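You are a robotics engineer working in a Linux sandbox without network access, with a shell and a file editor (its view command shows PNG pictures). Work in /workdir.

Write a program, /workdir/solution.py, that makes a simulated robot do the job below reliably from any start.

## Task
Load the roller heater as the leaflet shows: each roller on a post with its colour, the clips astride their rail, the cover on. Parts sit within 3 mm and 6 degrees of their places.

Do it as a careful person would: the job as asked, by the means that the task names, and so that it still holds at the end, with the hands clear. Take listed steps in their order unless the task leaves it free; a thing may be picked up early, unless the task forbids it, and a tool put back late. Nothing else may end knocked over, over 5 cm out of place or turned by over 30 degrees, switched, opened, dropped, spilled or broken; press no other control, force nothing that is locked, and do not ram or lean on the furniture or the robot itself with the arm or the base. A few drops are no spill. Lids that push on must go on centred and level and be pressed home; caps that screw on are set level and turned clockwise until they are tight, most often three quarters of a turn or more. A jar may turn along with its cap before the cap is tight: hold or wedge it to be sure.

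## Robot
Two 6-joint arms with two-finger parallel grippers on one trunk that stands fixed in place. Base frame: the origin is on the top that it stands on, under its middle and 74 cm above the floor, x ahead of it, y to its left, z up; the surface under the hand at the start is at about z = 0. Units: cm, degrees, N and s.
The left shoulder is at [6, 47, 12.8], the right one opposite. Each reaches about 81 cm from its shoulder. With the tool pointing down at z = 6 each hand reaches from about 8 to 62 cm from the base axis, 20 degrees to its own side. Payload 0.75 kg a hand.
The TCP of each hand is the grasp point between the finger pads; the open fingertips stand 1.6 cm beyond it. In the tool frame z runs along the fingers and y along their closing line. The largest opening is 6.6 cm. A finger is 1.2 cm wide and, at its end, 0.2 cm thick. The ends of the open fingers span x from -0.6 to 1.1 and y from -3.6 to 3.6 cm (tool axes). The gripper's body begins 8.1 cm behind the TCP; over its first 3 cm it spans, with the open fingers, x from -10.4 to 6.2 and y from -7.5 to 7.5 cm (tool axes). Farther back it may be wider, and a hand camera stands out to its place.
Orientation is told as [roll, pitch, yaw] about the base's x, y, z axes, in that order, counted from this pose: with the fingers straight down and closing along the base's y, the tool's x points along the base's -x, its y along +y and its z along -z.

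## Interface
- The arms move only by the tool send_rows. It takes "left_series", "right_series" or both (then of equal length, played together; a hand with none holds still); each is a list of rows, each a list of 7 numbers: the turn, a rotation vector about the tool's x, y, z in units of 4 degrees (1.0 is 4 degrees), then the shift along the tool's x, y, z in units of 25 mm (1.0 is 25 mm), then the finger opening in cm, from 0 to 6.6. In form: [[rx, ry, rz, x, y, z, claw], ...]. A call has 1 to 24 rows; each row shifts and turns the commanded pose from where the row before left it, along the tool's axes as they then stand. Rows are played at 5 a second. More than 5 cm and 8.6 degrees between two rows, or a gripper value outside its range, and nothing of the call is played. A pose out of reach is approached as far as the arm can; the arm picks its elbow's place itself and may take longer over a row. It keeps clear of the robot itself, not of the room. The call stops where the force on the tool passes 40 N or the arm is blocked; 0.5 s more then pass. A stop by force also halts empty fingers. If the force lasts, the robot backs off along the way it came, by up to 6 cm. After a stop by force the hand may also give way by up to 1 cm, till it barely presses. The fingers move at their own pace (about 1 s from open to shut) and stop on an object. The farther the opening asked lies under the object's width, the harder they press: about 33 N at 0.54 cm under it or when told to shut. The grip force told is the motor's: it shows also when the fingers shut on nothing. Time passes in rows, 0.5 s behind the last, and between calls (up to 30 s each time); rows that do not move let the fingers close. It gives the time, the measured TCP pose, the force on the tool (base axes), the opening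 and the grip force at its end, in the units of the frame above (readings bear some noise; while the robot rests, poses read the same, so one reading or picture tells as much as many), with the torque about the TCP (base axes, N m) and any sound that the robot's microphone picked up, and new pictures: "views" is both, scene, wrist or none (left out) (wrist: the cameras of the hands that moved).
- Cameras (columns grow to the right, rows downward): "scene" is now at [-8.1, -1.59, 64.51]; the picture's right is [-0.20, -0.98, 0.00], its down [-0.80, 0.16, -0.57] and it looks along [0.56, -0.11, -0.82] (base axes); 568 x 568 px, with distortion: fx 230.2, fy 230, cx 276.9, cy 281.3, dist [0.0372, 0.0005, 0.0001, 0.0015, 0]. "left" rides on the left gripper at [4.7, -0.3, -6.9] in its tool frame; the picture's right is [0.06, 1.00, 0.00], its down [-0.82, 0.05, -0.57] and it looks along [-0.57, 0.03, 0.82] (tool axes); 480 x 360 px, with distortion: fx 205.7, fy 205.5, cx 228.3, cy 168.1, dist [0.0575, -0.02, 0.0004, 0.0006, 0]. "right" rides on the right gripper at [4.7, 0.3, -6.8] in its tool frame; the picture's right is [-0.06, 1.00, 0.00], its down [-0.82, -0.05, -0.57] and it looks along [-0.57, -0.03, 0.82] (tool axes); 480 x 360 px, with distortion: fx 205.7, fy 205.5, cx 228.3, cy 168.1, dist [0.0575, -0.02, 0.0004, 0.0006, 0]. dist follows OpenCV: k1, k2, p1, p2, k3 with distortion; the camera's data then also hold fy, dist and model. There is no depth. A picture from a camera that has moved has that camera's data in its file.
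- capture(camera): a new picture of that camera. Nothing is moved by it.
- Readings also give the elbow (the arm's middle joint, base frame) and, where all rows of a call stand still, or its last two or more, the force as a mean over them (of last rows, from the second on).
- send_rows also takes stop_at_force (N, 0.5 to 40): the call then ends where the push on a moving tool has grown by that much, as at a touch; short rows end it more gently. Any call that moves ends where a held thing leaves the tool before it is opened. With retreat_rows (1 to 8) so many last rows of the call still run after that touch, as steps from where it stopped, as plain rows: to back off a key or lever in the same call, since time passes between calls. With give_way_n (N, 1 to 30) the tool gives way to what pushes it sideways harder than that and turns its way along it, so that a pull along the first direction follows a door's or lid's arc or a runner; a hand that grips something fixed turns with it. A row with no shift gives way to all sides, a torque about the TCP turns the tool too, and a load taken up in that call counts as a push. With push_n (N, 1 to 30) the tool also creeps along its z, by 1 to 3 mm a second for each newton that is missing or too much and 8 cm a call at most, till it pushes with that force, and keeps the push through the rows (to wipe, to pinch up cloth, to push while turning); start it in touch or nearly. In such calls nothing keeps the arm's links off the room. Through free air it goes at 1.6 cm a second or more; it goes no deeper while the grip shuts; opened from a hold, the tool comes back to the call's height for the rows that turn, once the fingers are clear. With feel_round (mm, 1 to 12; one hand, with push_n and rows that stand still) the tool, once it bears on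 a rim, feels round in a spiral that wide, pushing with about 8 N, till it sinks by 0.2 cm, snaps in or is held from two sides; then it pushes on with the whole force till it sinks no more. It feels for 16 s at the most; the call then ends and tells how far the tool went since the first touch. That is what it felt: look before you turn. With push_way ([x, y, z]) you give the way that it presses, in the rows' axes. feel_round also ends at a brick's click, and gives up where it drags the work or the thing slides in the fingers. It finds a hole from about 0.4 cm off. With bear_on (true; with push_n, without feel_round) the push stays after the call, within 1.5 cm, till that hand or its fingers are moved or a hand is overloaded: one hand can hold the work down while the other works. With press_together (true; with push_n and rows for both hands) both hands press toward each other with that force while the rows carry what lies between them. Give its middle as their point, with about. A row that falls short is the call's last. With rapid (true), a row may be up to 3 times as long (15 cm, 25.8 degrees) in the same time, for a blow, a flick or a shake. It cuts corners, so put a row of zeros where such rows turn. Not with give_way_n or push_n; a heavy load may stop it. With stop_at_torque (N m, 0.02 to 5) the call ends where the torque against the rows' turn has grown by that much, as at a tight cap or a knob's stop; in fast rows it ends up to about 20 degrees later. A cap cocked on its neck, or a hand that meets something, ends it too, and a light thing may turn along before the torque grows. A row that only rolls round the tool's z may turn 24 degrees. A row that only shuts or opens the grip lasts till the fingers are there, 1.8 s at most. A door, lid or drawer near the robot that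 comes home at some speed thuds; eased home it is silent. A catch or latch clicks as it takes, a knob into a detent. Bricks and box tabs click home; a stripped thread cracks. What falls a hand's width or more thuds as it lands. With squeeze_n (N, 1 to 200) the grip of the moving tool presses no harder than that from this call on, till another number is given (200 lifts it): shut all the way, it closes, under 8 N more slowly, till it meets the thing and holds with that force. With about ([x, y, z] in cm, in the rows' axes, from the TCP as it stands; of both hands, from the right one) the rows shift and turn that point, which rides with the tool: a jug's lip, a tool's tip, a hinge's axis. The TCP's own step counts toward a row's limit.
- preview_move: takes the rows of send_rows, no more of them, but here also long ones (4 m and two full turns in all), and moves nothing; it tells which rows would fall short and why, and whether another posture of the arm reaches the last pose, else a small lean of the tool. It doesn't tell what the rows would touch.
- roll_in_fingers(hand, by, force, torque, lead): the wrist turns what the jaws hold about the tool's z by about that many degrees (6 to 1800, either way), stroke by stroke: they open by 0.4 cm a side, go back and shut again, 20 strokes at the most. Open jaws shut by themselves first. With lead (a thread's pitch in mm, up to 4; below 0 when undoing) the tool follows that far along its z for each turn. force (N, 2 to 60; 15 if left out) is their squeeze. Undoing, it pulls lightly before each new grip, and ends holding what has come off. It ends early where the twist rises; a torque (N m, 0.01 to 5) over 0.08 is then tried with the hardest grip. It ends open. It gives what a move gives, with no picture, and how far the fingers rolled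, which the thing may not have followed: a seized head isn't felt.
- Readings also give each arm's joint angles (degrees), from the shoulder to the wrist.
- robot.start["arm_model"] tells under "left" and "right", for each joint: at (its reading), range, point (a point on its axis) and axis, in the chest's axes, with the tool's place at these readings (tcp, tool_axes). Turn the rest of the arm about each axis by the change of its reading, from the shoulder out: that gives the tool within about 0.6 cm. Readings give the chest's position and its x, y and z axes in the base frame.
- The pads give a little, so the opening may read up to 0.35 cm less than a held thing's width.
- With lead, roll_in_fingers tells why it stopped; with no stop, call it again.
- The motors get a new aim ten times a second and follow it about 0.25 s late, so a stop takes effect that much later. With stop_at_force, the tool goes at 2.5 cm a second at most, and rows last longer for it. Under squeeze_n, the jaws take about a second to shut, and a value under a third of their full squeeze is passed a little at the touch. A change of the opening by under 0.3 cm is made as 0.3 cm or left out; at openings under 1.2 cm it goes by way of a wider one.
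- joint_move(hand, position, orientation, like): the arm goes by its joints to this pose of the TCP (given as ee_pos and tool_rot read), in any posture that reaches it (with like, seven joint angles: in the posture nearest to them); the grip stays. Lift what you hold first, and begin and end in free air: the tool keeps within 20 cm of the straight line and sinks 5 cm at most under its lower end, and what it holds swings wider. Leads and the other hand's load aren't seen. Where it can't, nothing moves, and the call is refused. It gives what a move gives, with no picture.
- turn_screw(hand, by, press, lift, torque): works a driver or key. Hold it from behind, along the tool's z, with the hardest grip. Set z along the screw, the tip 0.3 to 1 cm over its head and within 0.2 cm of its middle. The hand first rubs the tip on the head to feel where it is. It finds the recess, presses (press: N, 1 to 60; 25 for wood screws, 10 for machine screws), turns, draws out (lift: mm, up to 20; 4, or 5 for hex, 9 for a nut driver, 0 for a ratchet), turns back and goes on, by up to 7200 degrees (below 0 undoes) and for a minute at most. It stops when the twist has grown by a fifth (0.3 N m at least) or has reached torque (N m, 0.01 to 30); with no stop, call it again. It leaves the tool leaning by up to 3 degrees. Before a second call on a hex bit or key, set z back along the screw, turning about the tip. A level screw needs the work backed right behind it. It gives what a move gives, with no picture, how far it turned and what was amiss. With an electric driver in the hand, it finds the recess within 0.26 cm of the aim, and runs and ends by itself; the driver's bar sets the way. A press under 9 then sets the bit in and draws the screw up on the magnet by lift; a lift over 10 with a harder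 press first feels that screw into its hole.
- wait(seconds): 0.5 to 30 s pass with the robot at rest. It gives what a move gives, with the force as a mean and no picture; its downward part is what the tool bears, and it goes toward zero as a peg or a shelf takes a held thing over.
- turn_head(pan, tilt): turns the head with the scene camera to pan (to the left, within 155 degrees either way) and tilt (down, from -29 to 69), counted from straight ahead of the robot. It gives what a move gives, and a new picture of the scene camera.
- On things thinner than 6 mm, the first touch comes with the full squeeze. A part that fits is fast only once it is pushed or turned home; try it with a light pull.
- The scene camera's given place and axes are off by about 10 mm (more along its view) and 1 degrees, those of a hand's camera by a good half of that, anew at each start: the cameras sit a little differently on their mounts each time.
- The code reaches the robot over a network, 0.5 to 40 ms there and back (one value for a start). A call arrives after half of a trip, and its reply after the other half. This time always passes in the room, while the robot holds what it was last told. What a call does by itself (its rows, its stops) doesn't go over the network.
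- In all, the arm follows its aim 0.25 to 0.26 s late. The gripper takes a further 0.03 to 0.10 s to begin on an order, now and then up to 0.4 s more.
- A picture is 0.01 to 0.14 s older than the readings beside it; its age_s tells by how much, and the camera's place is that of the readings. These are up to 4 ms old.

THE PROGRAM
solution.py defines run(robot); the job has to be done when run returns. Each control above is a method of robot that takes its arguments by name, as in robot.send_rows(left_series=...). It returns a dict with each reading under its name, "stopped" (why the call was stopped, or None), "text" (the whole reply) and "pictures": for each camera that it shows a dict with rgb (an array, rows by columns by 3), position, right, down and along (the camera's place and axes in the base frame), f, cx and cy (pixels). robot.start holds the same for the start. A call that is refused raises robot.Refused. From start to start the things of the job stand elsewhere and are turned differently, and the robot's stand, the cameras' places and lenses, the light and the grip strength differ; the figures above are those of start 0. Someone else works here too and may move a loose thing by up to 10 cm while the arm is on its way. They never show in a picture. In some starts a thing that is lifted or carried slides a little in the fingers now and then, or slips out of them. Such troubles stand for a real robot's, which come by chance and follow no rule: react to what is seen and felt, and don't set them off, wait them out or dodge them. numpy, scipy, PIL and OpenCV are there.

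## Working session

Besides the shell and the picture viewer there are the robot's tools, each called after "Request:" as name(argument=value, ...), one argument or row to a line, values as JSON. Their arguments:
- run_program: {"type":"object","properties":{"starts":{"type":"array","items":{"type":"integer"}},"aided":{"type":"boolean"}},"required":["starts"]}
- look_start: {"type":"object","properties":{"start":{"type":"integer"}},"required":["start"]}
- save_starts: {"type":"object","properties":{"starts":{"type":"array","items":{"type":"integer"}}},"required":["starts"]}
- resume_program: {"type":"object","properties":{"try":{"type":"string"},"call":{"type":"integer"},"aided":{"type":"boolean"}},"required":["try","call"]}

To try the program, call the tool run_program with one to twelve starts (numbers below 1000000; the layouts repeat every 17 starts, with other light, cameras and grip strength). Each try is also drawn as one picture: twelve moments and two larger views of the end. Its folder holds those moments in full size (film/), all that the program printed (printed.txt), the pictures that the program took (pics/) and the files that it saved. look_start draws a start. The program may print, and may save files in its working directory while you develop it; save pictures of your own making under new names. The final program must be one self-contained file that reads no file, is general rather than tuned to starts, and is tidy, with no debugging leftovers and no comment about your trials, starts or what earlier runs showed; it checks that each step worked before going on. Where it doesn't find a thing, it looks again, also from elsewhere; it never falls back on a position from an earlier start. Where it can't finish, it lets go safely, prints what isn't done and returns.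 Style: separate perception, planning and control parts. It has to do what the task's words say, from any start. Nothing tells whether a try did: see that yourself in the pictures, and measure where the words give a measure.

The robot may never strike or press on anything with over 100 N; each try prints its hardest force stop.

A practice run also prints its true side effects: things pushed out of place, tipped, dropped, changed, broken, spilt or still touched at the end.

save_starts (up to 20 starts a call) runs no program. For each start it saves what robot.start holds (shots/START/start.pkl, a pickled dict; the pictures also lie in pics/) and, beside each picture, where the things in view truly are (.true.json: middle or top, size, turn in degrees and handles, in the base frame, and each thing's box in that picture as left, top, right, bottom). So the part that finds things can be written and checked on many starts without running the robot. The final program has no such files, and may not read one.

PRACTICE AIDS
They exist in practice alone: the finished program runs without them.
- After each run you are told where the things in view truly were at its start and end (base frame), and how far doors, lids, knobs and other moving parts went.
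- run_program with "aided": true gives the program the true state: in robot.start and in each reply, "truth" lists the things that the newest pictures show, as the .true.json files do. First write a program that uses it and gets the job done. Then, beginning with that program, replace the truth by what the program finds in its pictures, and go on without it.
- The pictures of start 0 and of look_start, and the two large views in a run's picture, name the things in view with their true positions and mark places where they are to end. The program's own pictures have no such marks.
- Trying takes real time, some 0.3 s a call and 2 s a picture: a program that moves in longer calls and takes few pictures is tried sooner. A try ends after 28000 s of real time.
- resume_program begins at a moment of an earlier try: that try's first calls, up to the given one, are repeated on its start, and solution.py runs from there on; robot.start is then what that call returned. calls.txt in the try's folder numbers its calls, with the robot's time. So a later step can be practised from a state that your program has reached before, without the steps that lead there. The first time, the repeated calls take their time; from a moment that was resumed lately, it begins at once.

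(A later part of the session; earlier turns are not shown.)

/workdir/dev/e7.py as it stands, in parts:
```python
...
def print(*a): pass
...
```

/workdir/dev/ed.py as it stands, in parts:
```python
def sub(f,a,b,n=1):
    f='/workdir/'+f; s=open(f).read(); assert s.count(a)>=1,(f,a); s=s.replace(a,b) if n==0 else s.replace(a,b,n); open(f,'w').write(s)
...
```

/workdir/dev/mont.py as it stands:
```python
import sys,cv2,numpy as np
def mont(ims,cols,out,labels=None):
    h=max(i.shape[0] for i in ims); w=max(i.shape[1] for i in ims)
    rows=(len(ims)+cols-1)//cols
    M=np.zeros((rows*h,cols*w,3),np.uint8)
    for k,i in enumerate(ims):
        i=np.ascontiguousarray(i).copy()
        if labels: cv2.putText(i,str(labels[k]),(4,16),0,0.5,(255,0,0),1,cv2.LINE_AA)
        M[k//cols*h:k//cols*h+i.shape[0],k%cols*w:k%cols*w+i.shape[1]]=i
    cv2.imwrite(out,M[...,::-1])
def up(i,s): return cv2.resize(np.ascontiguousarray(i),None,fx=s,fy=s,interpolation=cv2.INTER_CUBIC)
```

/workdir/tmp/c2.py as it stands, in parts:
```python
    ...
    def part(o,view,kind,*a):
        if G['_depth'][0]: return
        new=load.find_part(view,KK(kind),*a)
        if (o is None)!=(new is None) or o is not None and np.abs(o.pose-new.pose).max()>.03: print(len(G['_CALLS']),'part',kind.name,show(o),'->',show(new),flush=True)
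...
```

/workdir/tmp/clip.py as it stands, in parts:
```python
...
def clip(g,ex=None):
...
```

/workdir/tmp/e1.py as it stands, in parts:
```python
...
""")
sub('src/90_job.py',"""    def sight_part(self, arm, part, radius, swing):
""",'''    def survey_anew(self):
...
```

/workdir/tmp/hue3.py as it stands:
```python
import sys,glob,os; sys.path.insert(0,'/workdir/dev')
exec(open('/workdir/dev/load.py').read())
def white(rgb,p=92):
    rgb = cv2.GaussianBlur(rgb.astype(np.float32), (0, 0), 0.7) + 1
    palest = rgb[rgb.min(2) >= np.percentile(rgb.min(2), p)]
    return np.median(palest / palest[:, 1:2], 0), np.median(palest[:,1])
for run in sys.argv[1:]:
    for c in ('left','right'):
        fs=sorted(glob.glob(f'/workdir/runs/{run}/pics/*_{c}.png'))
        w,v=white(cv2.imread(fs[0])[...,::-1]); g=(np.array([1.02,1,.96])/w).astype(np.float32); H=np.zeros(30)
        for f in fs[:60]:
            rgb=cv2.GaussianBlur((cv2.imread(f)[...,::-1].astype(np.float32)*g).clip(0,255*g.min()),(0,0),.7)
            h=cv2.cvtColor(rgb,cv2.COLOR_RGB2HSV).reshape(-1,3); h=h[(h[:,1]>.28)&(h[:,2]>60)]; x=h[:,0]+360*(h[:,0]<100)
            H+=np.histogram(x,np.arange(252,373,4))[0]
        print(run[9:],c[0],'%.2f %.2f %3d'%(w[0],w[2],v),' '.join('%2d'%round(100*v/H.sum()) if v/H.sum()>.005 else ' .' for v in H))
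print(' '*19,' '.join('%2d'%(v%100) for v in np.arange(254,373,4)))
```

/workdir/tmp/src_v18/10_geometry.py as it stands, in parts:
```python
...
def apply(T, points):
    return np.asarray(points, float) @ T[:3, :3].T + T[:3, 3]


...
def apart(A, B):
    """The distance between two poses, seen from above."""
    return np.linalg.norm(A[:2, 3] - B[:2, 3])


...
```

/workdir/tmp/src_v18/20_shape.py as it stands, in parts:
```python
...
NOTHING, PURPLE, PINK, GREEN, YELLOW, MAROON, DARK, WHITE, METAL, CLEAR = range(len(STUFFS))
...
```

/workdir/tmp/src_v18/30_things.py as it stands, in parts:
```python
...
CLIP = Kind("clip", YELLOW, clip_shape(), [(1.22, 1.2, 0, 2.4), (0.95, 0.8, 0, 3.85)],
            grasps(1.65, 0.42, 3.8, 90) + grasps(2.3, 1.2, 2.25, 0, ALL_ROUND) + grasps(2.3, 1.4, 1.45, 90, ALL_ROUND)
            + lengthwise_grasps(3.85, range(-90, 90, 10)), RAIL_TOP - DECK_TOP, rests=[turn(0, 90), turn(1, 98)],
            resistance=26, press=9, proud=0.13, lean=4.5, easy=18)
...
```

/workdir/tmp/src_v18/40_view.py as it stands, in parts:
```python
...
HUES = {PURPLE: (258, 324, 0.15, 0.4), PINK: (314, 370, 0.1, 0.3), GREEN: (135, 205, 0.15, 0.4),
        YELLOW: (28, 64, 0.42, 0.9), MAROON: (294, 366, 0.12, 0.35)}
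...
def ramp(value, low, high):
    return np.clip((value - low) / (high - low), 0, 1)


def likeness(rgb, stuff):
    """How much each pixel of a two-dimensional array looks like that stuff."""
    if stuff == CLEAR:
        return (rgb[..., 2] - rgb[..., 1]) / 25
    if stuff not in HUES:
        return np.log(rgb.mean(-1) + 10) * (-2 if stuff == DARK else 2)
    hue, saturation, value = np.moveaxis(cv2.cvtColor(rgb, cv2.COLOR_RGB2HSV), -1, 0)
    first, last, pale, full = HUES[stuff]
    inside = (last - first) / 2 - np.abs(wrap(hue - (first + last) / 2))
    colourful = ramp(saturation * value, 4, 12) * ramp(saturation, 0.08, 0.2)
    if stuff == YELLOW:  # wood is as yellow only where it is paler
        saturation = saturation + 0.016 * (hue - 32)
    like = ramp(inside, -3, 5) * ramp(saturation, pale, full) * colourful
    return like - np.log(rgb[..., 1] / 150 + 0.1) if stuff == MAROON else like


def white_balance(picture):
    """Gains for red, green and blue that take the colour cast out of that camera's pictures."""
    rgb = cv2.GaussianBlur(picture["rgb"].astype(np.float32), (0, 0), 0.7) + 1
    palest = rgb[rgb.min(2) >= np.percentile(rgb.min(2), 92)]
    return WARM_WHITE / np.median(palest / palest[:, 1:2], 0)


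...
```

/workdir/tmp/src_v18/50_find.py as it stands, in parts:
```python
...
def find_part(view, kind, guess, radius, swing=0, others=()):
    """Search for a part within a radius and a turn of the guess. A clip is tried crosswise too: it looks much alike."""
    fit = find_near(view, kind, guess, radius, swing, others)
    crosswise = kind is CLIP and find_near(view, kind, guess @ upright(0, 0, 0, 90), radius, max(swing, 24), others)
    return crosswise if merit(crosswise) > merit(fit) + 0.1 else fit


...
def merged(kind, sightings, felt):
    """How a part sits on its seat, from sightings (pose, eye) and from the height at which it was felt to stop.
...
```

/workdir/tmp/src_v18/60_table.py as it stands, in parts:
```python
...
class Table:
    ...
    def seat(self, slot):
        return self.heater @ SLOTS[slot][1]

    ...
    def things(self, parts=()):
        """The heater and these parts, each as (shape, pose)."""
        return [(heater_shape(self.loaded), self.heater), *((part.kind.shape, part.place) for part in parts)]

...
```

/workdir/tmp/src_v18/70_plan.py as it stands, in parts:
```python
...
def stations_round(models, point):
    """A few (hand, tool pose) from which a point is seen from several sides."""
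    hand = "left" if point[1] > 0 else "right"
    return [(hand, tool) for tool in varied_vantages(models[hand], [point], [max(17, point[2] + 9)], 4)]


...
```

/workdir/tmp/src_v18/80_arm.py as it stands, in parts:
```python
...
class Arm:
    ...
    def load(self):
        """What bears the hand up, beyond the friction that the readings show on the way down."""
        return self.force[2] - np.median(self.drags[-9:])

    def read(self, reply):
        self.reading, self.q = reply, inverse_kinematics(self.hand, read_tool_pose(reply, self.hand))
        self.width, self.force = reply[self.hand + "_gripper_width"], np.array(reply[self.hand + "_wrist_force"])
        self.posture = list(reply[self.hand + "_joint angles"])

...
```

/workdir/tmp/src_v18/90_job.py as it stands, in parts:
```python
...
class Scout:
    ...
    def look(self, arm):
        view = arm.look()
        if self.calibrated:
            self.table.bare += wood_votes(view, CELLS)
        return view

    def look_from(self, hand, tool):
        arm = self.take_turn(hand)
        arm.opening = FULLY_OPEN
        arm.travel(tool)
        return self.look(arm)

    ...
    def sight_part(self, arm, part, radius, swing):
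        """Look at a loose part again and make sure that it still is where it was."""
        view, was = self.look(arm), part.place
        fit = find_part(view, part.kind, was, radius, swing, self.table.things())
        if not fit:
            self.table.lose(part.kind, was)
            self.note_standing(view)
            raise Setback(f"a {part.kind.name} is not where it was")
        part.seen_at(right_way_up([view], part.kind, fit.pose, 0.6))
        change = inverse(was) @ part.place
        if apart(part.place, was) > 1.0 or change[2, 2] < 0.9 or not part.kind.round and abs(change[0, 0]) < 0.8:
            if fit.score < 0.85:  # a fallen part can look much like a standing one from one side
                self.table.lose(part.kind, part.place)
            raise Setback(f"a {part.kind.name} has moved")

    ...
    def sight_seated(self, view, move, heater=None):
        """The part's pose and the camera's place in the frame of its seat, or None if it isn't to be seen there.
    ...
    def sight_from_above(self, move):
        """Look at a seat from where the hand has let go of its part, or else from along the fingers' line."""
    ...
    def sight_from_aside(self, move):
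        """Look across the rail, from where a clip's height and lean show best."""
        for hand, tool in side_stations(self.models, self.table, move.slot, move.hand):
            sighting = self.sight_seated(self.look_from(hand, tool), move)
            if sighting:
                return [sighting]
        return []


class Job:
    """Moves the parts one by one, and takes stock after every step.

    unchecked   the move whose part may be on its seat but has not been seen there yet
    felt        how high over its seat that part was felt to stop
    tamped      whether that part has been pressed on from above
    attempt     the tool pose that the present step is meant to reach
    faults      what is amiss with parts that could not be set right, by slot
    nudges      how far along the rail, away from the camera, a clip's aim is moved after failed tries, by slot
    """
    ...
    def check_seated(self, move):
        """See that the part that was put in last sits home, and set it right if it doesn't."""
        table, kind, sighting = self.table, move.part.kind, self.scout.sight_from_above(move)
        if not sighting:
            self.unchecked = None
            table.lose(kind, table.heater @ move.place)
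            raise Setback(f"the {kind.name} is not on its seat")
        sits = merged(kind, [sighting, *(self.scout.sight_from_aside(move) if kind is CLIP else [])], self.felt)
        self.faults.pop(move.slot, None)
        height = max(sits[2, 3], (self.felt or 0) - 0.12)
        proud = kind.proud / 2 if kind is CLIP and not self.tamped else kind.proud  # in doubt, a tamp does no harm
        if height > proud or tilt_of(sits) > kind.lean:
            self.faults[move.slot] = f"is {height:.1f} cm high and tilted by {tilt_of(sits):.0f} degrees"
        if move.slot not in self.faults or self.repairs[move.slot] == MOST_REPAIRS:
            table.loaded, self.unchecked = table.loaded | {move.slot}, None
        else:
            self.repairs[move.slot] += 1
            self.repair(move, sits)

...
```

```bash
cd /workdir; python3 tmp/hue3.py $(ls runs | grep -E '^(063)'); python3 - <<'EOF'
import sys,glob; sys.path.insert(0,'/workdir/dev')
exec(open('/workdir/dev/load.py').read())
fs=sorted(glob.glob('/workdir/runs/063_start210/pics/*_left.png')); print(len(fs),[f[-12:-9] for f in fs])
g=white_balance({'rgb':cv2.imread(fs[0])[...,::-1]}); print(g)
sel=[fs[0],fs[3],fs[-6],fs[-1]]
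a=[cv2.imread(f) for f in sel]; b=[(x*g[::-1]).clip(0,255*g.min()).astype(np.uint8) for x in a]
cv2.imwrite('/workdir/tmp/a.png',np.vstack([np.hstack(a),np.hstack(b)]))
EOF
```

```text
199 l 1.02 0.97 205  .  .  .  .  .  .  5 15 10 12  3  1  .  .  .  .  .  1  1  2  8 13  6 12  5  2  1  1  1  1
199 r 0.91 1.01 202  .  .  .  .  1  2 11 17  9  4  1  .  .  .  .  1  1  .  .  1  6  9 11 16  6  1  1  1  1  .
201 l 1.04 0.96 185  .  .  .  .  .  .  6 16 19 10  3  1  1  .  .  .  .  1  1  1  3  5 11 10  7  2  1  1  1  1
201 r 1.04 0.96 182  .  .  .  .  .  .  3 16 11  7  3  1  1  .  1  2  2  2  1  1  2  3  6 21  9  5  2  1  1  1
202 l 1.04 0.94 231  .  .  .  .  .  .  .  7 13 17  8  5  2  1  1  .  .  .  .  1  8  8  9  7  6  2  1  1  1  1
202 r 1.04 0.96 213  .  .  .  .  .  .  . 14 22 16  5  2  2  2  2  1  1  4  4  3  3  4  6  4  1  1  .  .  1  1
203 l 1.01 0.98 235  .  .  .  .  .  .  1  8 12 16  7  3  2  2  1  .  .  .  .  1  3  5  6 14 10  4  2  1  1  1
203 r 1.00 0.97 213  .  .  .  .  .  .  5 14 14  9  7  4  3  3  1  .  1  4  3  1  2  2  3  7  7  6  2  1  1  1
204 l 1.02 0.97 241  .  .  .  .  .  .  7 14 16  7  3  2  1  .  .  .  .  1  1  2  6  5  9 10  7  3  1  1  1  1
204 r 1.04 0.96 231  .  .  .  .  .  .  5 11 13  8  6  3  2  1  .  .  1  1  1  3 10  9 11 10  3  1  .  .  .  .
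205 l 1.02 0.96 232  .  .  .  .  .  .  3 22 20  9  3  1  1  .  .  .  .  .  .  1  5  6  8 12  5  1  1  .  .  .
205 r 0.99 0.98 222  .  .  .  .  .  .  2  9  8 21  8  2  1  1  1  2  6  3  2  1  3  9 16  4  2  1  .  .  .  .
206 l 1.02 0.95 175  .  .  .  .  .  .  .  9 17  5  5  2  1  1  .  .  .  .  .  1  4  7 10 13 13  5  2  1  1  1
206 r 1.04 0.95 199  .  .  .  .  .  .  .  6 13 10 12  6  2  1  1  2  2  5  2  1  2  4 16  8  3  1  1  .  .  .
207 l 1.01 0.99 207  .  .  .  .  .  .  .  7 22 11  6  3  1  1  .  .  .  .  1  1  7  8  8 10  7  3  1  1  1  1
207 r 1.01 0.97 229  .  .  .  .  .  .  .  3 11 13 12 12  5  2  1  1  2  2  1  1  2  7 14  6  2  1  1  .  .  .
208 l 1.03 0.96 238  .  .  .  .  .  .  1 14 22 11  5  3  1  1  .  .  .  1  1  1  5  6  8  9  6  2  1  1  1  .
208 r 0.99 0.98 227  .  .  .  .  .  .  3 18 26  7  4  1  1  .  1  2  4  4  2  1  3  4  4  8  2  1  .  .  1  1
209 l 1.02 0.97 208  .  .  .  .  .  3 16 20 10  4  2  1  .  .  .  .  .  1  1  4  6  5 12  8  3  1  1  .  1  .
209 r 0.97 0.98 205  .  .  .  .  1  3  9 15 15  9  4  2  2  1  2  2  2  2  1  1  4  8 10  3  1  .  .  .  .  .
210 l 1.00 1.00 255  .  .  .  .  .  .  .  .  .  .  2 10 14 14 13 10  6  3  1  1  1  1  2  3  4  6  4  2  1  1
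210 r 1.00 0.96 253  .  .  .  .  .  .  .  .  7 22  8  9  4  2  2  1  1  1  4  4  5  9  6  4  5  2  1  1  1  1
211 l 1.03 0.99 229  .  .  .  .  .  1  9 12 19 12  4  2  1  1  .  .  .  1  1  5  7  6  7  6  4  1  .  .  .  .
211 r 1.04 0.98 191  .  .  .  .  .  1 13 24 15  8  3  2  1  1  1  3  4  4  2  2  3  3  6  4  2  1  .  .  .  .
                    54 58 62 66 70 74 78 82 86 90 94 98  2  6 10 14 18 22 26 30 34 38 42 46 50 54 58 62 66 70
75 ['000', '009', '011', '014', '017', '019', '022', '043', '046', '049', '063', '066', '068', '071', '074', '077', '079', '081', '084', '087', '089', '091', '094', '096', '099', '118', '120', '122', '124', '127', '129', '132', '134', '137', '144', '153', '158', '177', '179', '185', '194', '199', '214', '216', '222', '231', '240', '244', '265', '268', '275', '283', '287', '304', '311', '315', '317', '319', '321', '329', '333', '335', '337', '339', '348', '352', '354', '356', '358', '366', '370', '372', '374', '376', '383']
[1.02 1.   0.96]
```

View /workdir/tmp/a.png

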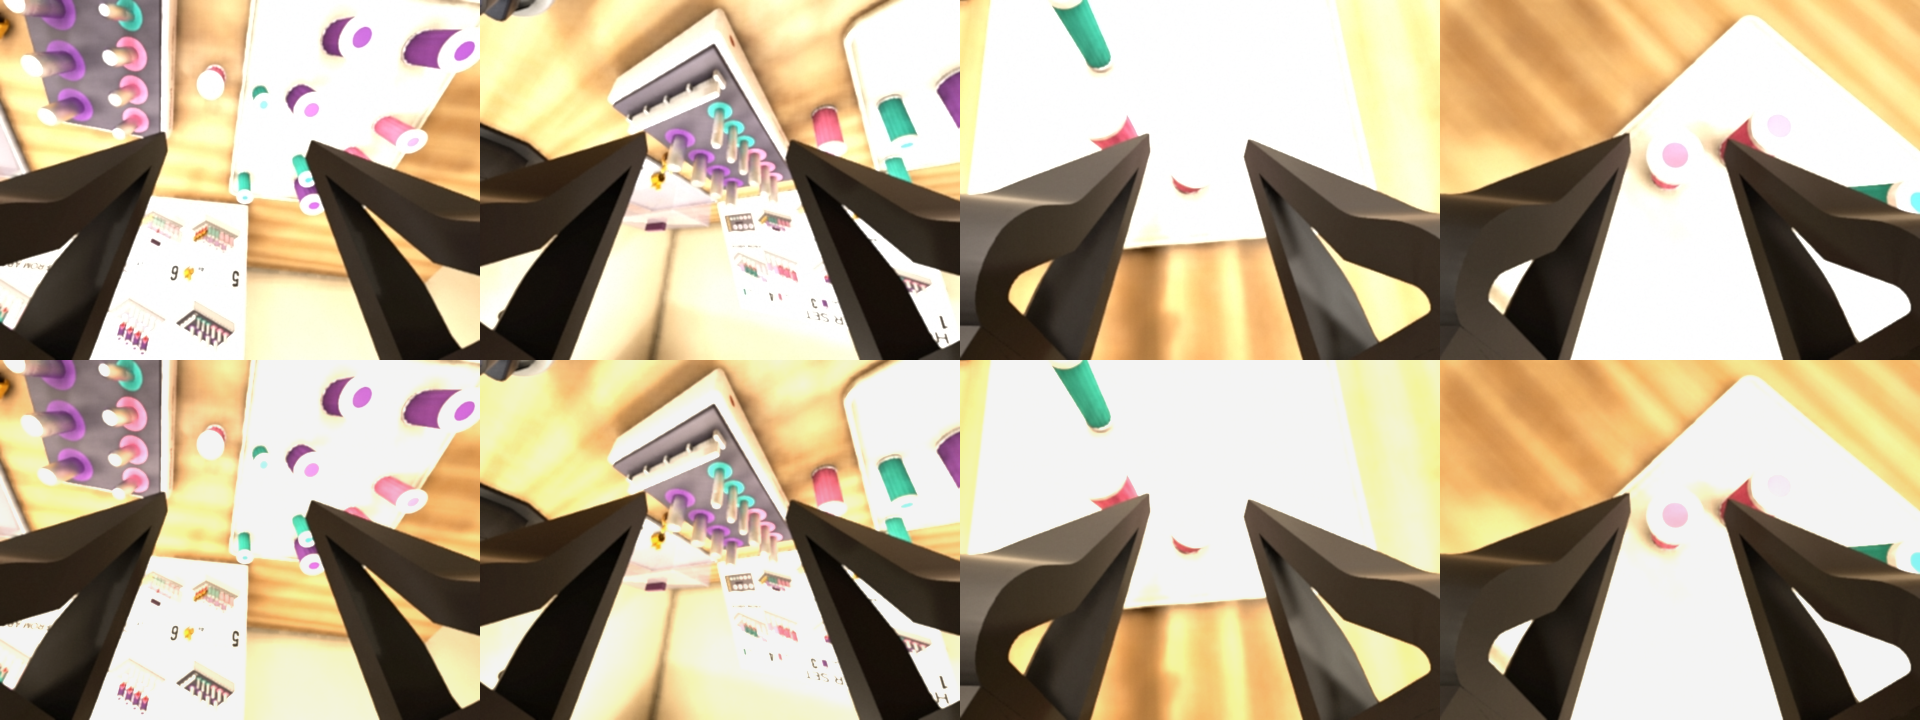

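```bash
cd /workdir && python3 - <<'EOF'
import sys,glob; sys.path.insert(0,'/workdir/dev')
exec(open('/workdir/dev/load.py').read())
ks=['134','137','144','153','158','177','179','222','231','240','244','265','268','275','304','311','315','317','319','321','329','333','348','366']
mont([cv2.resize(cv2.imread(f'/workdir/runs/063_start210/pics/{k}_left.png')[::-1,::-1,::-1],(320,240),interpolation=cv2.INTER_AREA) for k in ks],6,'/workdir/tmp/a.png',ks)
EOF
cat src/60_table.py
```

```text
# ---- What is known of the table ---------------------------------------------

CELLS = np.stack(np.meshgrid(np.arange(0, 60, 0.5), np.arange(-60, 60, 0.5), [0.0]), -1)[:, :, 0]
AMONG_POSTS = 7.0  # about the height at which a part lies that has fallen on the heater

# Obstacles are rounded upright prisms: x, y, yaw, half x, half y, radius, top.
ROBOT = [(0, 0, 0, 0, 0, 6.0, 5.0), (-2, 0, 0, 0, 0, 3.5, 70.0),
         *((*shoulder(hand)[:2], 0, 0, 0, radius, top)
           for hand in HANDS for radius, top in ((10.5, 1.5), (7.0, 7.5), (4.0, 18.0)))]


def prisms_of(blocks, place):
    return [(*place[:2, 3], yaw_of(place), half_x, half_y, radius, place[2, 3] + top)
            for half_x, half_y, radius, top in blocks]


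def bulk_of(kind, place):
    if tilt_of(place) < 1:
        return prisms_of(kind.blocks, place)
    corners = kind.corners(place)
    middle, size, yaw = cv2.minAreaRect(corners[:, :2].astype(np.float32))
    return [(*middle, yaw, size[0] / 2, size[1] / 2, 0, corners[:, 2].max())]


def clearance(points, prisms):
    """How far each point lies outside the nearest prism."""
    gap = np.full(points.shape[:-1], 20.0)
    for x, y, yaw, half_x, half_y, radius, top in prisms:
        out = np.abs((points[..., :2] - (x, y)) @ turn(2, yaw)[:2, :2]) - (half_x, half_y)
        aside = np.hypot(*np.moveaxis(np.maximum(out, 0), -1, 0)) + np.minimum(out.max(-1), 0) - radius
        gap = np.minimum(gap, np.maximum(aside, points[..., 2] - top))
    return gap


class Part:
    """A loose part. One that is seen nearly upright is taken to stand."""

    def __init__(self, kind, place, doubt=0.0):
        self.kind, self.grasps = kind, kind.grasps
        self.seen_at(place, doubt)

    def seen_at(self, place, doubt=0.0):
        self.middle, self.doubt = apply(place, self.kind.shape.middle), doubt
        if tilt_of(place) < self.kind.lean + 2:
            place = upright(*(self.middle - self.kind.shape.middle[2] * Z), yaw_of(place))
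        self.place = place


class Hold:
    """A part in a hand, and the pose that it came from. Its place and foot are in the tool's frame."""

    def __init__(self, kind, hand, grasp, origin):
        self.kind, self.hand, self.origin = kind, hand, origin
        self.held_by(grasp)

    def held_by(self, grasp):
        self.grasp, self.grasps, self.place = grasp, [grasp], inverse(grasp.tool)
        self.foot = self.place[:3, 3]


class Table:
    """The heater, its loaded slots, the parts that are loose or in a hand, and where the table is bare.

    lost      the kind of the part that went missing last, and the point at which to look for it
    mishaps   the tool poses at which picking or placing has gone wrong
    bare      for each cell of the table, the sum of the votes on whether it is bare
    """

    def __init__(self):
        self.heater, self.loaded, self.loose, self.hold = None, frozenset(), [], None
        self.lost, self.mishaps, self.bare = None, [], np.zeros(CELLS.shape[:2])

    def seat(self, slot):
        return self.heater @ SLOTS[slot][1]

    def open_slots(self):
        """The empty slots of the leaflet's first unfinished step."""
        empty = [slot for slot in range(len(SLOTS)) if slot not in self.loaded]
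        return [slot for slot in empty if SLOTS[slot][0] is SLOTS[empty[0]][0]]

    def needed(self):
        return Counter(kind for slot, (kind, _) in enumerate(SLOTS) if slot not in self.loaded)

    def missing(self):
        """The kinds of which fewer parts are known than are still needed."""
        return list(self.needed() - Counter(part.kind for part in self.loose))

    def on_heater(self, point):
        return (np.abs(apply(inverse(self.heater), point)[:2]) < (13.5, 7.5)).all()

    def strays(self):
        return [part for part in self.loose if self.on_heater(part.middle)]

    def candidates(self):
        """The parts that may go next: the one in the hand, any that lie on the heater, else all of the step."""
        parts = [part for part in self.loose if part.kind is SLOTS[self.open_slots()[0]][0]]
        return [self.hold] if self.hold else [part for part in parts if part in self.strays()] or parts

    def note(self, part):
        """Enter a part, unless a better sighting has one there. A doubtful sighting may be farther off its part."""
        same = [other for other in self.loose if np.linalg.norm(other.middle - part.middle)
                < 2.0 + (other.kind is part.kind) * min(14 * max(other.doubt, part.doubt), 1.6)]
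        if all(other.doubt >= part.doubt for other in same):
            self.loose = [other for other in self.loose if other not in same] + [part]

    def lose(self, kind, place, radius=0.0):
        """A part is gone from that place, and others within the radius may have been knocked."""
        point = apply(place, kind.shape.middle)
        point[2] = (AMONG_POSTS if self.on_heater(point) else FOOT) + kind.shows_at
        self.loose, self.lost = [part for part in self.loose if apart(part.place, place) > radius], (kind, point)

    def things(self, parts=()):
        """The heater and these parts, each as (shape, pose)."""
        return [(heater_shape(self.loaded), self.heater), *((part.kind.shape, part.place) for part in parts)]

    def prisms(self, without=(), also_loaded=(), leeway=0.0):
        """What a hand has to keep clear of. Loose parts count as smaller by the leeway."""
        prisms = [*ROBOT, *prisms_of([(13.5, 7.5, 0, DECK_TOP)], self.heater),
                  *prisms_of([(0.3, 6.1, 0, RAIL_TOP)], self.heater @ upright(RAIL_X, 0))]
        for slot, (kind, _) in enumerate(SLOTS):
            if slot in self.loaded or slot in also_loaded:
                prisms += bulk_of(kind, self.seat(slot))
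            elif kind.round:
                prisms += prisms_of([(0, 0, POST_RADIUS[kind.stuff], POST_TOP - DECK_TOP)], self.seat(slot))
        for part in self.loose:
            if part not in without:
                prisms += [(*plan, radius - leeway, top) for *plan, radius, top in bulk_of(part.kind, part.place)]
        return prisms

    def is_bare(self, points):
        cells = ((points[..., :2] - CELLS[0, 0, :2]) / 0.5).round().astype(int)
        column, line = np.moveaxis(np.clip(cells, 0, np.array(CELLS.shape[1::-1]) - 1), -1, 0)
        return self.bare[line, column] > 0

    def rule_out(self, point):
        self.bare[np.linalg.norm(CELLS - point, axis=-1) < 3] = -np.inf
```

View /workdir/tmp/a.png

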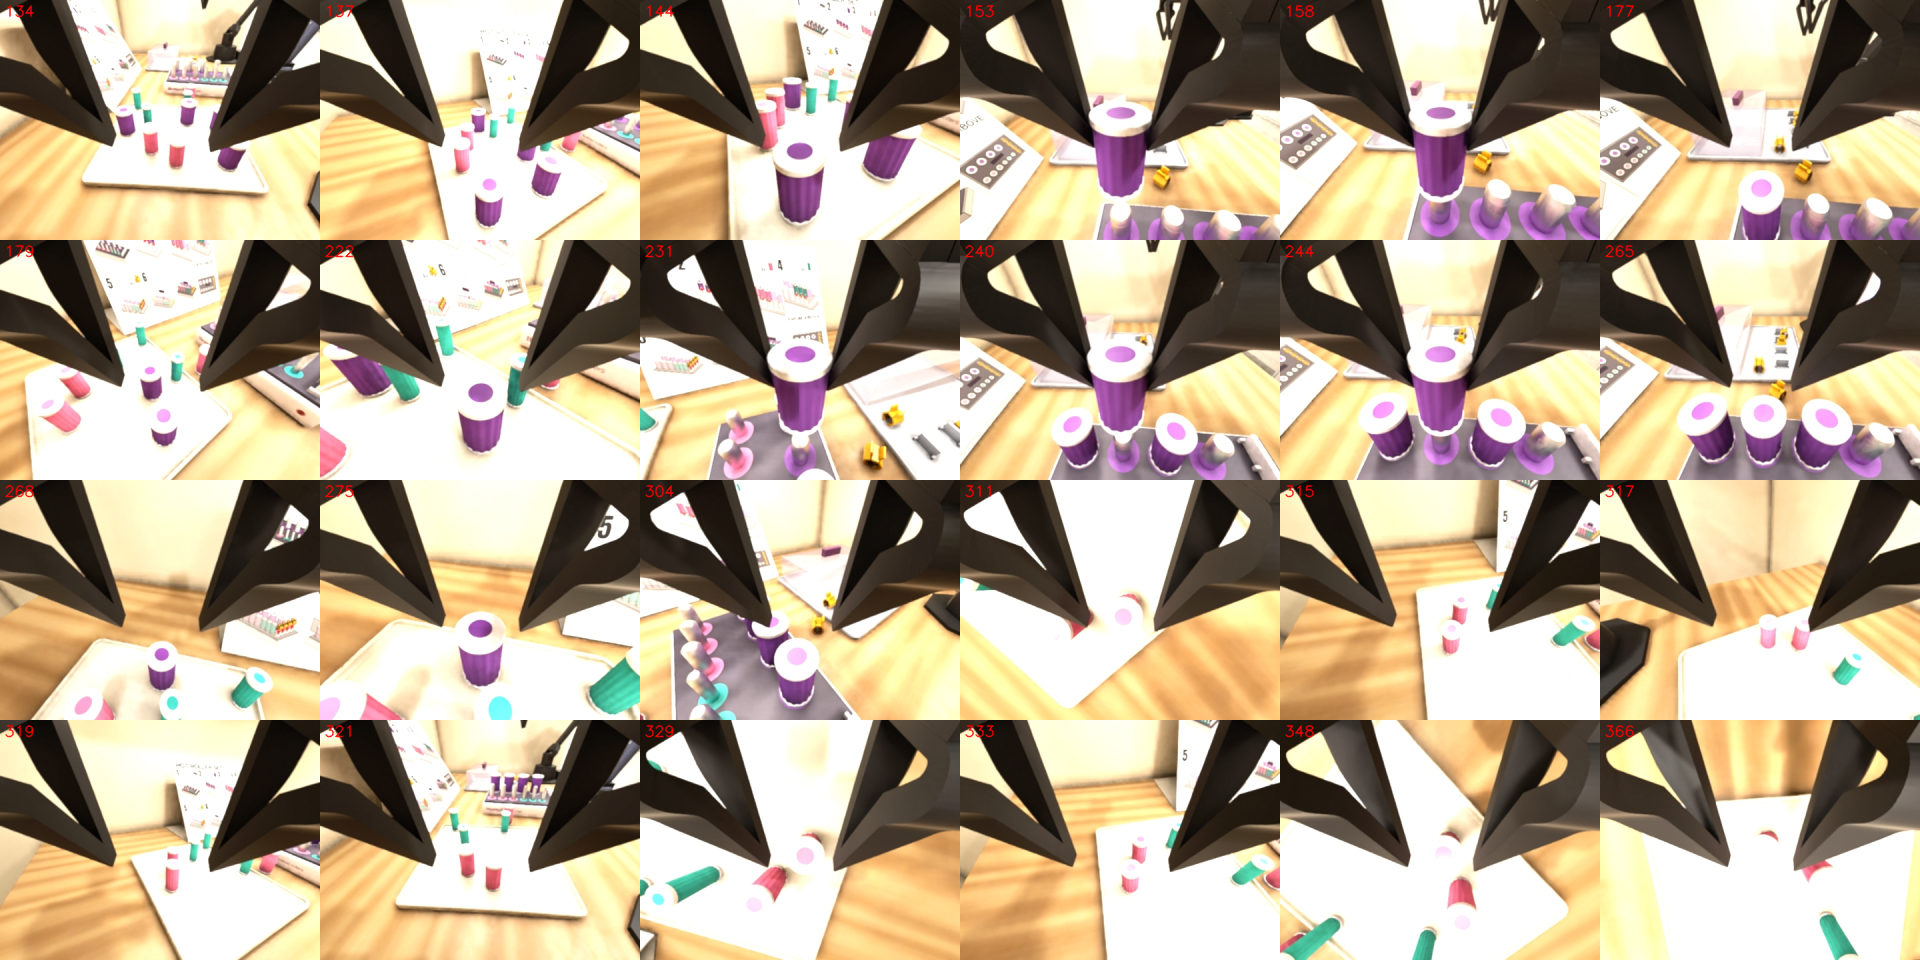

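Request:
save_starts(
  starts=[1000,1001,1002,1003,1004,1005,1006,1007,1008,1009,1010,1011,1012,1013,1014,1015,1016,1017,1018,1019],
)

```text
shots/1000: start.pkl, pics/000_scene.true.json, pics/000_right.true.json, pics/000_left.true.json
shots/1001: start.pkl, pics/000_scene.true.json, pics/000_right.true.json, pics/000_left.true.json
shots/1002: start.pkl, pics/000_scene.true.json, pics/000_right.true.json, pics/000_left.true.json
shots/1003: start.pkl, pics/000_scene.true.json, pics/000_right.true.json, pics/000_left.true.json
shots/1004: start.pkl, pics/000_scene.true.json, pics/000_right.true.json, pics/000_left.true.json
shots/1005: start.pkl, pics/000_scene.true.json, pics/000_right.true.json, pics/000_left.true.json
shots/1006: start.pkl, pics/000_scene.true.json, pics/000_right.true.json, pics/000_left.true.json
shots/1007: start.pkl, pics/000_scene.true.json, pics/000_right.true.json, pics/000_left.true.json
shots/1008: start.pkl, pics/000_scene.true.json, pics/000_right.true.json, pics/000_left.true.json
shots/1009: start.pkl, pics/000_scene.true.json, pics/000_right.true.json, pics/000_left.true.json
shots/1010: start.pkl, pics/000_scene.true.json, pics/000_right.true.json, pics/000_left.true.json
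shots/1011: start.pkl, pics/000_scene.true.json, pics/000_right.true.json, pics/000_left.true.json
shots/1012: start.pkl, pics/000_scene.true.json, pics/000_right.true.json, pics/000_left.true.json
shots/1013: start.pkl, pics/000_scene.true.json, pics/000_right.true.json, pics/000_left.true.json
shots/1014: start.pkl, pics/000_scene.true.json, pics/000_right.true.json, pics/000_left.true.json
shots/1015: start.pkl, pics/000_scene.true.json, pics/000_right.true.json, pics/000_left.true.json
shots/1016: start.pkl, pics/000_scene.true.json, pics/000_right.true.json, pics/000_left.true.json
shots/1017: start.pkl, pics/000_scene.true.json, pics/000_right.true.json, pics/000_left.true.json
shots/1018: start.pkl, pics/000_scene.true.json, pics/000_right.true.json, pics/000_left.true.json
shots/1019: start.pkl, pics/000_scene.true.json, pics/000_right.true.json, pics/000_left.true.json
```

```bash
cd /workdir && sed -n 120,308p src/70_plan.py; grep -n "def .*grasp" -A14 src/30_things.py | head -70
```

```text
        chosen.append(gaps.argmax())
        gaps = np.linalg.norm(spaced[:, None] - spaced[chosen], axis=2).min(1)
    return [tools[k] for k in chosen[:1] + sorted(chosen[1:], key=lambda k: q[k, 5])]


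def heater_vantages(model, heater, count):
    return varied_vantages(model, apply(heater, [(x, 0, DECK_TOP) for x in (-5, 0, 5)]), (17, 23), count)


def side_stations(models, table, slot, busy):
    """For each hand a (hand, tool pose) from which a clip's seat is seen across the rail, the better first."""
    stations, corners = [], CLIP.corners(SLOTS[slot][1])
    for hand, model in models.items():
        tools, q = vantages(model, [apply(table.heater, corners.mean(0))], [CARRY + 2], (0, 12, 24), 0.2,
                            (-0.7, -0.35, 0, 0.35, 0.7))
        eyes = apply(inverse(table.heater), carried(tools, model.mount[None, :3, 3])[:, 0])
        free = [(heater_shape(table.loaded).cast(eye, corners)[0] > np.linalg.norm(corners - eye, axis=1) - 1).mean()
                for eye in eyes]
        across, along, _ = np.abs(unit(eyes - corners.mean(0))).T
        costs = 0.15 * along + np.abs(q[:, 5]) / 1500 + 0.15 * (hand != busy) - np.square(free) * across.clip(0, 0.65)
        stations += [(costs[k], hand, tools[k]) for k in np.argsort(costs)[:1]]
    return [(hand, tool) for _, hand, tool in sorted(stations, key=lambda station: station[0])]


def stations_round(models, point):
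    """A few (hand, tool pose) from which a point is seen from several sides."""
    hand = "left" if point[1] > 0 else "right"
    return [(hand, tool) for tool in varied_vantages(models[hand], [point], [max(17, point[2] + 9)], 4)]


def survey_rounds(models):
    """Lists of (hand, tool pose) that cover the table, first coarsely, then closely."""
    for height, aims in itertools.product((26, 19), (WIDE_AIMS, FURTHER_AIMS)):
        stations = []
        for hand, (x, y) in itertools.product(HANDS, aims):
            tools, q = vantages(models[hand], [np.array([x, y * SIDE[hand], 3.0])], [height], (0, 10, 20, 30), 0.33)
            strain = (q[:, 5] / 90) ** 2 + ramp(q[:, 2], 60, 30) + (1 + tools[:, 2, 2]) * 10
            stations += [(hand, tools[k]) for k in np.argsort(strain)[:1]]
        yield stations


# ---- What to move, and how --------------------------------------------------

def share_in_sight(model, tools, points):
    """The share of the points that the camera sees beside the fingers, for a stack of tool poses."""
    seen = (points - carried(tools, model.mount[None, :3, 3])) @ tools[..., :3, :3]
    ahead, aside = -seen[..., 0] / seen[..., 2], np.abs(seen[..., 1]) / seen[..., 2]
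    return ((ahead > -0.05) & (ahead < 0.4) & (aside < 0.9)).mean(-1)


def posture_costs(model, tools, rises, landmarks):
    """The cost to the arm of these tool poses, and of rising from them, first clear, then to carry."""
    low, clear, carrying = (model.joints(shifted(tools, rise * Z)) for rise in (0, *rises))
    cost = 2 * ramp(carrying[:, 2], 45, 11) ** 2 + 2 * ramp(clear[:, 2], 45, 22) ** 2
    cost += (low[:, 5] / 160) ** 2 + ramp(carrying[:, 4], 112, 120) + 50 * (carrying[:, 4] > 122)
    cost += 10 * np.max([trespass(model.hand, shifted(tools, rise * Z)) for rise in (0, rises[1])], 0)
    for rise in rises if landmarks is not None else ():
        cost += 1.5 * np.exp(-8 * share_in_sight(model, shifted(tools, rise * Z), landmarks))
    return np.where(reaches(low) & reaches(clear), cost, np.inf)


def best_move(part, picks, puts, slot, place):
    total = picks.min(2) + puts.min(2)
    best = hand, grasp = np.unravel_index(total.argmin(), total.shape)
    pick_turn, put_turn = (part.kind.turns[costs[best].argmin()] for costs in (picks, puts))
    return Move(total[best], HANDS[hand], part, part.grasps[grasp], pick_turn, slot, place @ put_turn)


def cheapest(moves):
    return min((move for move in moves if move and np.isfinite(move.cost)), key=lambda move: move.cost, default=None)


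class Planner:
    """Chooses the next move. Costs are arrays by hand, grasp and turn, infinite where a thing can't be done."""

    def __init__(self, models, table):
        self.models, self.table, self.slot = models, table, None

    def site_costs(self, kind, grasps, place, prisms, seated=False):
        """The costs of holding a part at a place."""
        tools = place @ kind.turns @ np.array([[grasp.tool] for grasp in grasps])
        tilt, cant = np.degrees(np.arccos(np.clip([-tools[..., 2, 2], np.abs(tools[..., 2, 1])], -1, 1)))
        awkward = np.array([[grasp.makeshift + 4.0 * is_lengthwise(grasp)] for grasp in grasps])
        usable = (tilt < 60) & (cant > 55) & (seated * awkward == 0)
        cost = (awkward + (tilt / (kind.easy if seated else 35)) ** 2 + ((90 - cant) / 15) ** 2)[usable]
        tools, bottom = tools[usable], kind.span(place)[0]

        margin = RELEASE_MARGIN if seated else PICK_MARGIN
        points = carried(tools, np.array([hand_points(grasp.width + margin) for grasp in grasps])[usable.nonzero()[0]])
        near = [p for p in prisms if np.hypot(*(p[:2] - place[:2, 3])) < 26 + np.hypot(*p[3:5]) + p[5]]
        gap = np.minimum(clearance(points, near), points[..., 2] + 0.3 - min(bottom, FOOT)).min(-1, initial=20)
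        cost += np.where(gap > -0.3, 2 * np.exp(-gap / 0.5), np.inf) + 0.5 * np.maximum(outreach(points) - 1, 0)
        for failed in self.table.mishaps:
            alike = (tools[:, :3, :3] * failed[:3, :3]).sum((1, 2)) > 1 + 2 * np.cos(np.radians(25))
            cost += 2.5 * alike * (np.linalg.norm(tools[:, :3, 3] - failed[:3, 3], axis=1) < 2.5)

        rises = 1 + (kind.entry if seated else 1), max(CARRY - bottom, 2)
        landmarks = apply(self.table.heater, heater_shape(self.table.loaded).points[::3]) if seated else None
        costs = np.full((len(HANDS), *usable.shape), np.inf)
        costs[:, usable] = [cost + posture_costs(self.models[hand], tools, rises, landmarks) for hand in HANDS]
        return costs

    def pick_costs(self, part):
        """The costs of picking a part. If it is hemmed in, the hand may ease its loose neighbours aside."""
        if part is self.table.hold:
            return np.array([[[0 if hand == part.hand else np.inf]] for hand in HANDS])
        for leeway in (0.0, 0.5, 1.0):
            costs = self.site_costs(part.kind, part.grasps, part.place, self.table.prisms([part], leeway=leeway))
            if np.isfinite(costs).any():
                break
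        return costs + 20 * leeway

    def seat_costs(self, slot, grasps=None, also_loaded=()):
        kind, prisms = SLOTS[slot][0], self.table.prisms(self.table.strays(), also_loaded)
        grasps, seat = grasps or kind.grasps, self.table.seat(slot)
        costs = self.site_costs(kind, grasps, seat, prisms, seated=True)
        if kind is not CLIP:
            return costs
        # A neighbour on the camera's side hides the divider that a clip is aimed by, and a stretched arm aims badly.
        hidden = clearance(seat[:3, 3] - 3 * (seat @ kind.turns)[:, :3, 1] + 3 * Z, prisms) < 0
        stretch = np.linalg.norm([(seat[:3, 3] - shoulder(hand))[:2] for hand in HANDS], axis=1)
        return costs + 0.7 * hidden + 12 * ramp(stretch, 54, 59)[:, None, None]

    def next_slot(self, picks):
        """The open slot that begins the cheapest order of filling them all, for parts that cost so much to pick."""
        handicap = np.minimum(picks.min(2), picks.min() + RELAY_COST).clip(0, 50)

        @functools.lru_cache(maxsize=None)
        def cost(slot, earlier):
            return min((self.seat_costs(slot, also_loaded=earlier).min(2) + handicap).min(), 100)

        return min(itertools.permutations(self.table.open_slots()),
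                   key=lambda order: sum(cost(slot, frozenset(order[:k])) for k, slot in enumerate(order)))[0]

    def bare_places(self, part, attitude, hands, count):
        """Poses on the bare table, clear of everything else and handy for these hands."""
        corners = part.kind.corners(attitude)
        ticks = np.array(list(itertools.product(np.linspace(0, 1, 7), repeat=2)))
        outline = np.c_[corners.min(0)[:2] - 1.0 + ticks * (np.ptp(corners, axis=0)[:2] + 2.0), 0 * ticks[:, 0]]
        shifts = CELLS[20:-16:4, 28:96:4].reshape(-1, 3)
        shifts = shifts[self.table.is_bare(outline + shifts[:, None]).mean(1) > 0.97]
        room = clearance(outline + shifts[:, None], self.table.prisms([part])).min(1)
        stretch = sum((np.linalg.norm((shifts - shoulder(hand))[:, :2], axis=1) - 42) ** 2 for hand in hands)
        order = np.argsort(stretch / 100 - np.minimum(room, 8) / 3 + ramp(np.linalg.norm(shifts, axis=1), 22, 12))
        return [shifted(attitude, shifts[k]) for k in order[room[order] > 1.0][:count]]

    def stopover(self, part, picks, onward, rests=(np.eye(4),)):
        """The best move to a place on the table from which a further move, with these costs, takes the part on."""
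        kind, prisms, moves = part.kind, self.table.prisms([part]), []
        hands = [HANDS[costs.min((1, 2)).argmin()] for costs in (picks, onward)]
        for rest in rests:
            yaws = [0] if kind.round and tilt_of(rest) < 1 else range(0, 180 if tilt_of(rest) < 1 else 360, 45)
            for attitude in turned(rest, yaws):
                for place in self.bare_places(part, attitude, hands, max(24 // len(yaws), 4)):
                    there = self.site_costs(kind, kind.grasps, place, prisms)
                    puts = self.site_costs(kind, part.grasps, place, prisms) if part is self.table.hold else there
                    move = best_move(part, picks, puts, None, place)
                    moves.append(move._replace(cost=move.cost + RELAY_COST + (there.min(2) + onward.min(2)).min()))
        return cheapest(moves)

    def turn_over(self, part, picks):
        """The best move that lays a part down so that a hand can stand it up from there."""
        tilts = np.array([[180 - tilt_of(grasp.tool)] for grasp in part.kind.grasps])
        onward = np.where(tilts < 56, (tilts / 35) ** 2, np.inf) * np.ones((len(HANDS), 1, 1))
        return self.stopover(part, picks, onward + 0.01 * picks.min((1, 2), keepdims=True).clip(0, 50), part.kind.rests)

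    def refuge(self, hold):
        """Where to put down a part that isn't to go on."""
        move = self.stopover(hold, self.pick_costs(hold), self.pick_costs(hold))
        return move.place if move else hold.origin

    def next_move(self):
        """The next move, or None."""
        table = self.table
        options = sorted(((part, self.pick_costs(part)) for part in table.candidates()), key=lambda o: o[1].min())
        if not table.hold or self.slot not in table.open_slots():
            self.slot = self.next_slot(options[0][1])
        seats = self.seat_costs(self.slot)
        move = cheapest(best_move(part, picks, self.seat_costs(self.slot, part.grasps) if table.hold else seats,
                                  self.slot, SLOTS[self.slot][1]) for part, picks in options)
        for part, picks in options:
            least = RELAY_COST + picks.min() + seats.min()
            if np.isfinite(least) and (not move or part is options[0][0] and move.cost > least):
                move = cheapest([move, self.stopover(part, picks, seats)])
                if not move and (part is table.hold or tilt_of(part.place) > 1):
                    move = self.turn_over(part, picks)
        return move


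60:def grasps(width, depth, height, yaw=0, pitches=(0, 8, 16, 24)):
61-    """Tool poses in a part's frame that pinch it at that height, that far from the TCP along the fingers.
62-
63-    Grasps from all round are makeshift: they serve only to put the part down somewhere else.
64-    """
65-    pinch, tools = np.array([0.28, 0, depth]), [tool_pose((0, 0, 0), yaw, pitch) for pitch in pitches]
66-    return [Grasp(shifted(tool, height * Z - apply(tool, pinch)), pinch, width, pitches is ALL_ROUND) for tool in tools]
67-
68-
69:def lengthwise_grasps(length, pitches):
70-    """Makeshift grasps on the top and the foot of a part that lies too near to something for any other."""
71-    return [Grasp(pose(turn(0, roll), length / 2 * Z) @ grasp.tool, grasp.pinch, length - 0.15, True)
72-            for roll in (-90, 90) for grasp in grasps(length, 1.25, 0, 0, pitches)]
73-
74-
75:def is_lengthwise(grasp):
76-    return abs(grasp.tool[2, 1]) > 0.9
77-
78-
79-class Kind:
80-    """A sort of part.
81-
82-    blocks      its bulk, as (half x, half y, radius, top) of rounded prisms
83-    entry       the height over its seat at which it meets its post, rail or deck
84-    rests       the ways that it can lie on the table, other than upright
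85-    resistance  the force that it may take to get past the entry
86-    press       the force that presses it home, beyond what it takes to slide
87-    proud       the height over its seat beyond which it is set right
88-    lean        the tilt on its seat beyond which it is set right
89-    easy        the hand's tilt at its seat that costs 1 in a plan
--
94:    def __init__(self, name, stuff, shape, blocks, grasps, entry, rests=(),
95-                 resistance=7, press=6, proud=0.23, lean=3.5, easy=35):
96-        self.name, self.stuff, self.shape, self.blocks = name, stuff, shape, np.array(blocks, float)
97-        self.grasps, self.entry, self.resistance, self.press = grasps, entry, resistance, press
98-        self.proud, self.lean, self.easy = proud, lean, easy
99-        self.round, self.shows_at = not self.blocks[:, :2].any(), 1.3 if rests else shape.middle[2]
100-        self.turns = np.array([upright(0, 0, 0, angle) for angle in range(0, 360, 10 if self.round else 180)])
101-        lying = [pose(R, -R @ shape.middle) for R in rests]
102-        self.rests = [shifted(T, -self.span(T)[0] * Z) for T in lying]
103-
104-    def corners(self, place):
105-        """Points that mark out the part's bulk."""
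106-        ring = np.array([turn(2, angle)[:, 0] for angle in range(0, 360, 30)])
107-        bulk = [np.sign(ring.round(3)) * [half_x, half_y, 0] + radius * ring + z * Z
108-                for (half_x, half_y, radius, top), low in zip(self.blocks, (0, self.blocks[0, 3])) for z in (low, top)]
```

```bash
cd /workdir && cat > dev/cams.py <<'EOF'
"""odd cameras among the saved starts"""
import glob,os,cv2,numpy as np
np.set_printoptions(suppress=True,linewidth=170,precision=2)
R=[]
fs=[(int(f.split('/')[-3]),f) for f in glob.glob('/workdir/shots/*/pics/000_*.png')]+[(int(f.split('/')[-3][9:]),f) for f in glob.glob('/workdir/runs/06[3-9]*/pics/000_*.png')]
for s,f in fs:
    im=cv2.imread(f)[...,::-1].astype(np.float32); c=['left','right','scene'].index(f.split('_')[-1][:-4]); b=cv2.GaussianBlur(im,(0,0),.7)+1
    p=b[b.min(2)>=np.percentile(b.min(2),92)]; w=np.median(p/p[:,1:2],0); g=im.mean(2)
    noise=np.median(np.abs(g-cv2.medianBlur(g,5)))
    gr=lambda x:np.percentile(np.hypot(cv2.Sobel(x,5,1,0),cv2.Sobel(x,5,0,1)),99.7)
    R.append([s,c,w[0],w[2],np.median(p[:,1]),(im.min(2)>=250).mean(),noise,gr(g)/gr(cv2.GaussianBlur(g,(0,0),2))])
R=np.unique(np.array(R),axis=0); print(len(R))
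for j,n in enumerate(['r/g','b/g','white','clipped','noise','sharp']):
    o=R[np.argsort(R[:,2+j])]; f=lambda a:' '.join('%d%s:%.2f'%(r[0],'lrs'[int(r[1])],r[2+j]) for r in a)
    print('%-8s'%n,f(o[:5]),'| %.2f |'%np.median(o[:,2+j]),f(o[-6:]))
EOF
python3 dev/cams.py
```

```text
327
r/g      199r:0.91 1007s:0.94 205s:0.95 137s:0.95 142l:0.97 | 1.02 | 150r:1.08 196l:1.09 0s:1.09 12s:1.13 188l:1.13 135s:1.40
b/g      135s:0.77 6s:0.89 132s:0.90 12s:0.90 4r:0.90 | 0.96 | 1005r:1.01 199r:1.01 175l:1.01 14r:1.02 175s:1.03 10r:1.06
white    179s:148.52 146r:157.97 1014s:165.35 1013r:171.14 154s:172.21 | 214.51 | 9r:255.67 1006l:255.71 156l:255.74 197l:255.75 179l:255.88 210l:255.96
clipped  1019r:0.00 5r:0.00 3r:0.00 3l:0.00 4l:0.00 | 0.00 | 1018l:0.06 1006l:0.06 132l:0.07 156l:0.15 179l:0.22 210l:0.25
noise    210l:0.33 203l:0.33 197r:0.33 9r:0.33 176l:0.33 | 1.00 | 170r:1.67 158s:1.67 207r:1.67 176s:1.67 210s:1.67 142r:1.67
sharp    9r:1.75 1018r:1.76 0r:1.78 1005r:1.78 1010r:1.80 | 2.41 | 132s:3.05 10s:3.05 1008s:3.11 1018s:3.13 146s:3.21 129s:3.29
```

```bash
cd /workdir && python3 - <<'EOF'
exec(open('/workdir/dev/ed.py').read())
sub('src/40_view.py','''    first, last, pale, full = HUES[stuff]
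''','''    first, last, pale, full = HUES[stuff]
    if stuff == PINK:  # overexposed, it turns magenta
        first = first - 20 * ramp(value, 228, 240)
''')
sub('src/60_table.py','''    mishaps   the tool''','''    unseen    the poses in which parts were expected, but not recognised from above
    mishaps   the tool''')
sub('src/60_table.py','''self.lost, self.mishaps, self.bare = None, [], np.zeros''','''self.lost, self.unseen, self.mishaps, self.bare = None, [], [], np.zeros''')
sub('src/90_job.py','''        """Look at a loose part again and make sure that it still is where it was."""
        view, was = self.look(arm), part.place
        fit = find_part(view, part.kind, was, radius, swing, self.table.things())
        if not fit:
''','''        """Look at a loose part again and make sure that it still is where it was.

        Glare can hide a part from above. If it has since been found in that very place from other sides, that will do.
        """
        view, was = self.look(arm), part.place
        fit = find_part(view, part.kind, was, radius, swing, self.table.things())
        if not fit and any(apart(was, place) < 0.7 for place in self.table.unseen):
            return
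        if not fit:
            self.table.unseen.append(was)
''')
sub('src/90_job.py','''                return [sighting]
        return []
''','''                return [sighting]
        return []

    def sight_seat(self, move):
        """The sightings of a part on its seat. One that doesn't show from above has to show from most other sides."""
        table, kind, sighting = self.table, move.part.kind, self.sight_from_above(move)
        if sighting:
            return [sighting, *(self.sight_from_aside(move) if kind is CLIP else [])]
        stations = stations_round(self.models, apply(table.heater @ move.place, kind.shape.middle))
        views = (self.look_from(hand, tool) for hand, tool in stations)
        sightings = list(filter(None, (self.sight_seated(view, move, table.heater) for view in views)))
        return sightings if len(sightings) >= 3 else []
''')
sub('src/90_job.py','''        table, kind, sighting = self.table, move.part.kind, self.scout.sight_from_above(move)
        if not sighting:
''','''        table, kind, sightings = self.table, move.part.kind, self.scout.sight_seat(move)
        if not sightings:
''')
sub('src/90_job.py','''merged(kind, [sighting, *(self.scout.sight_from_aside(move) if kind is CLIP else [])], self.felt)''','''merged(kind, sightings, self.felt)''')
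EOF
awk 'length>120{print FILENAME": "FNR}' src/*.py; grep -n "def apart" -A4 src/*.py; dev/build.sh
```

```text
src/10_geometry.py:86:def apart(A, B):
src/10_geometry.py-87-    """The distance between two poses, seen from above."""
src/10_geometry.py-88-    return np.linalg.norm(A[:2, 3] - B[:2, 3])
src/10_geometry.py-89-
src/10_geometry.py-90-
2400 solution.py
```

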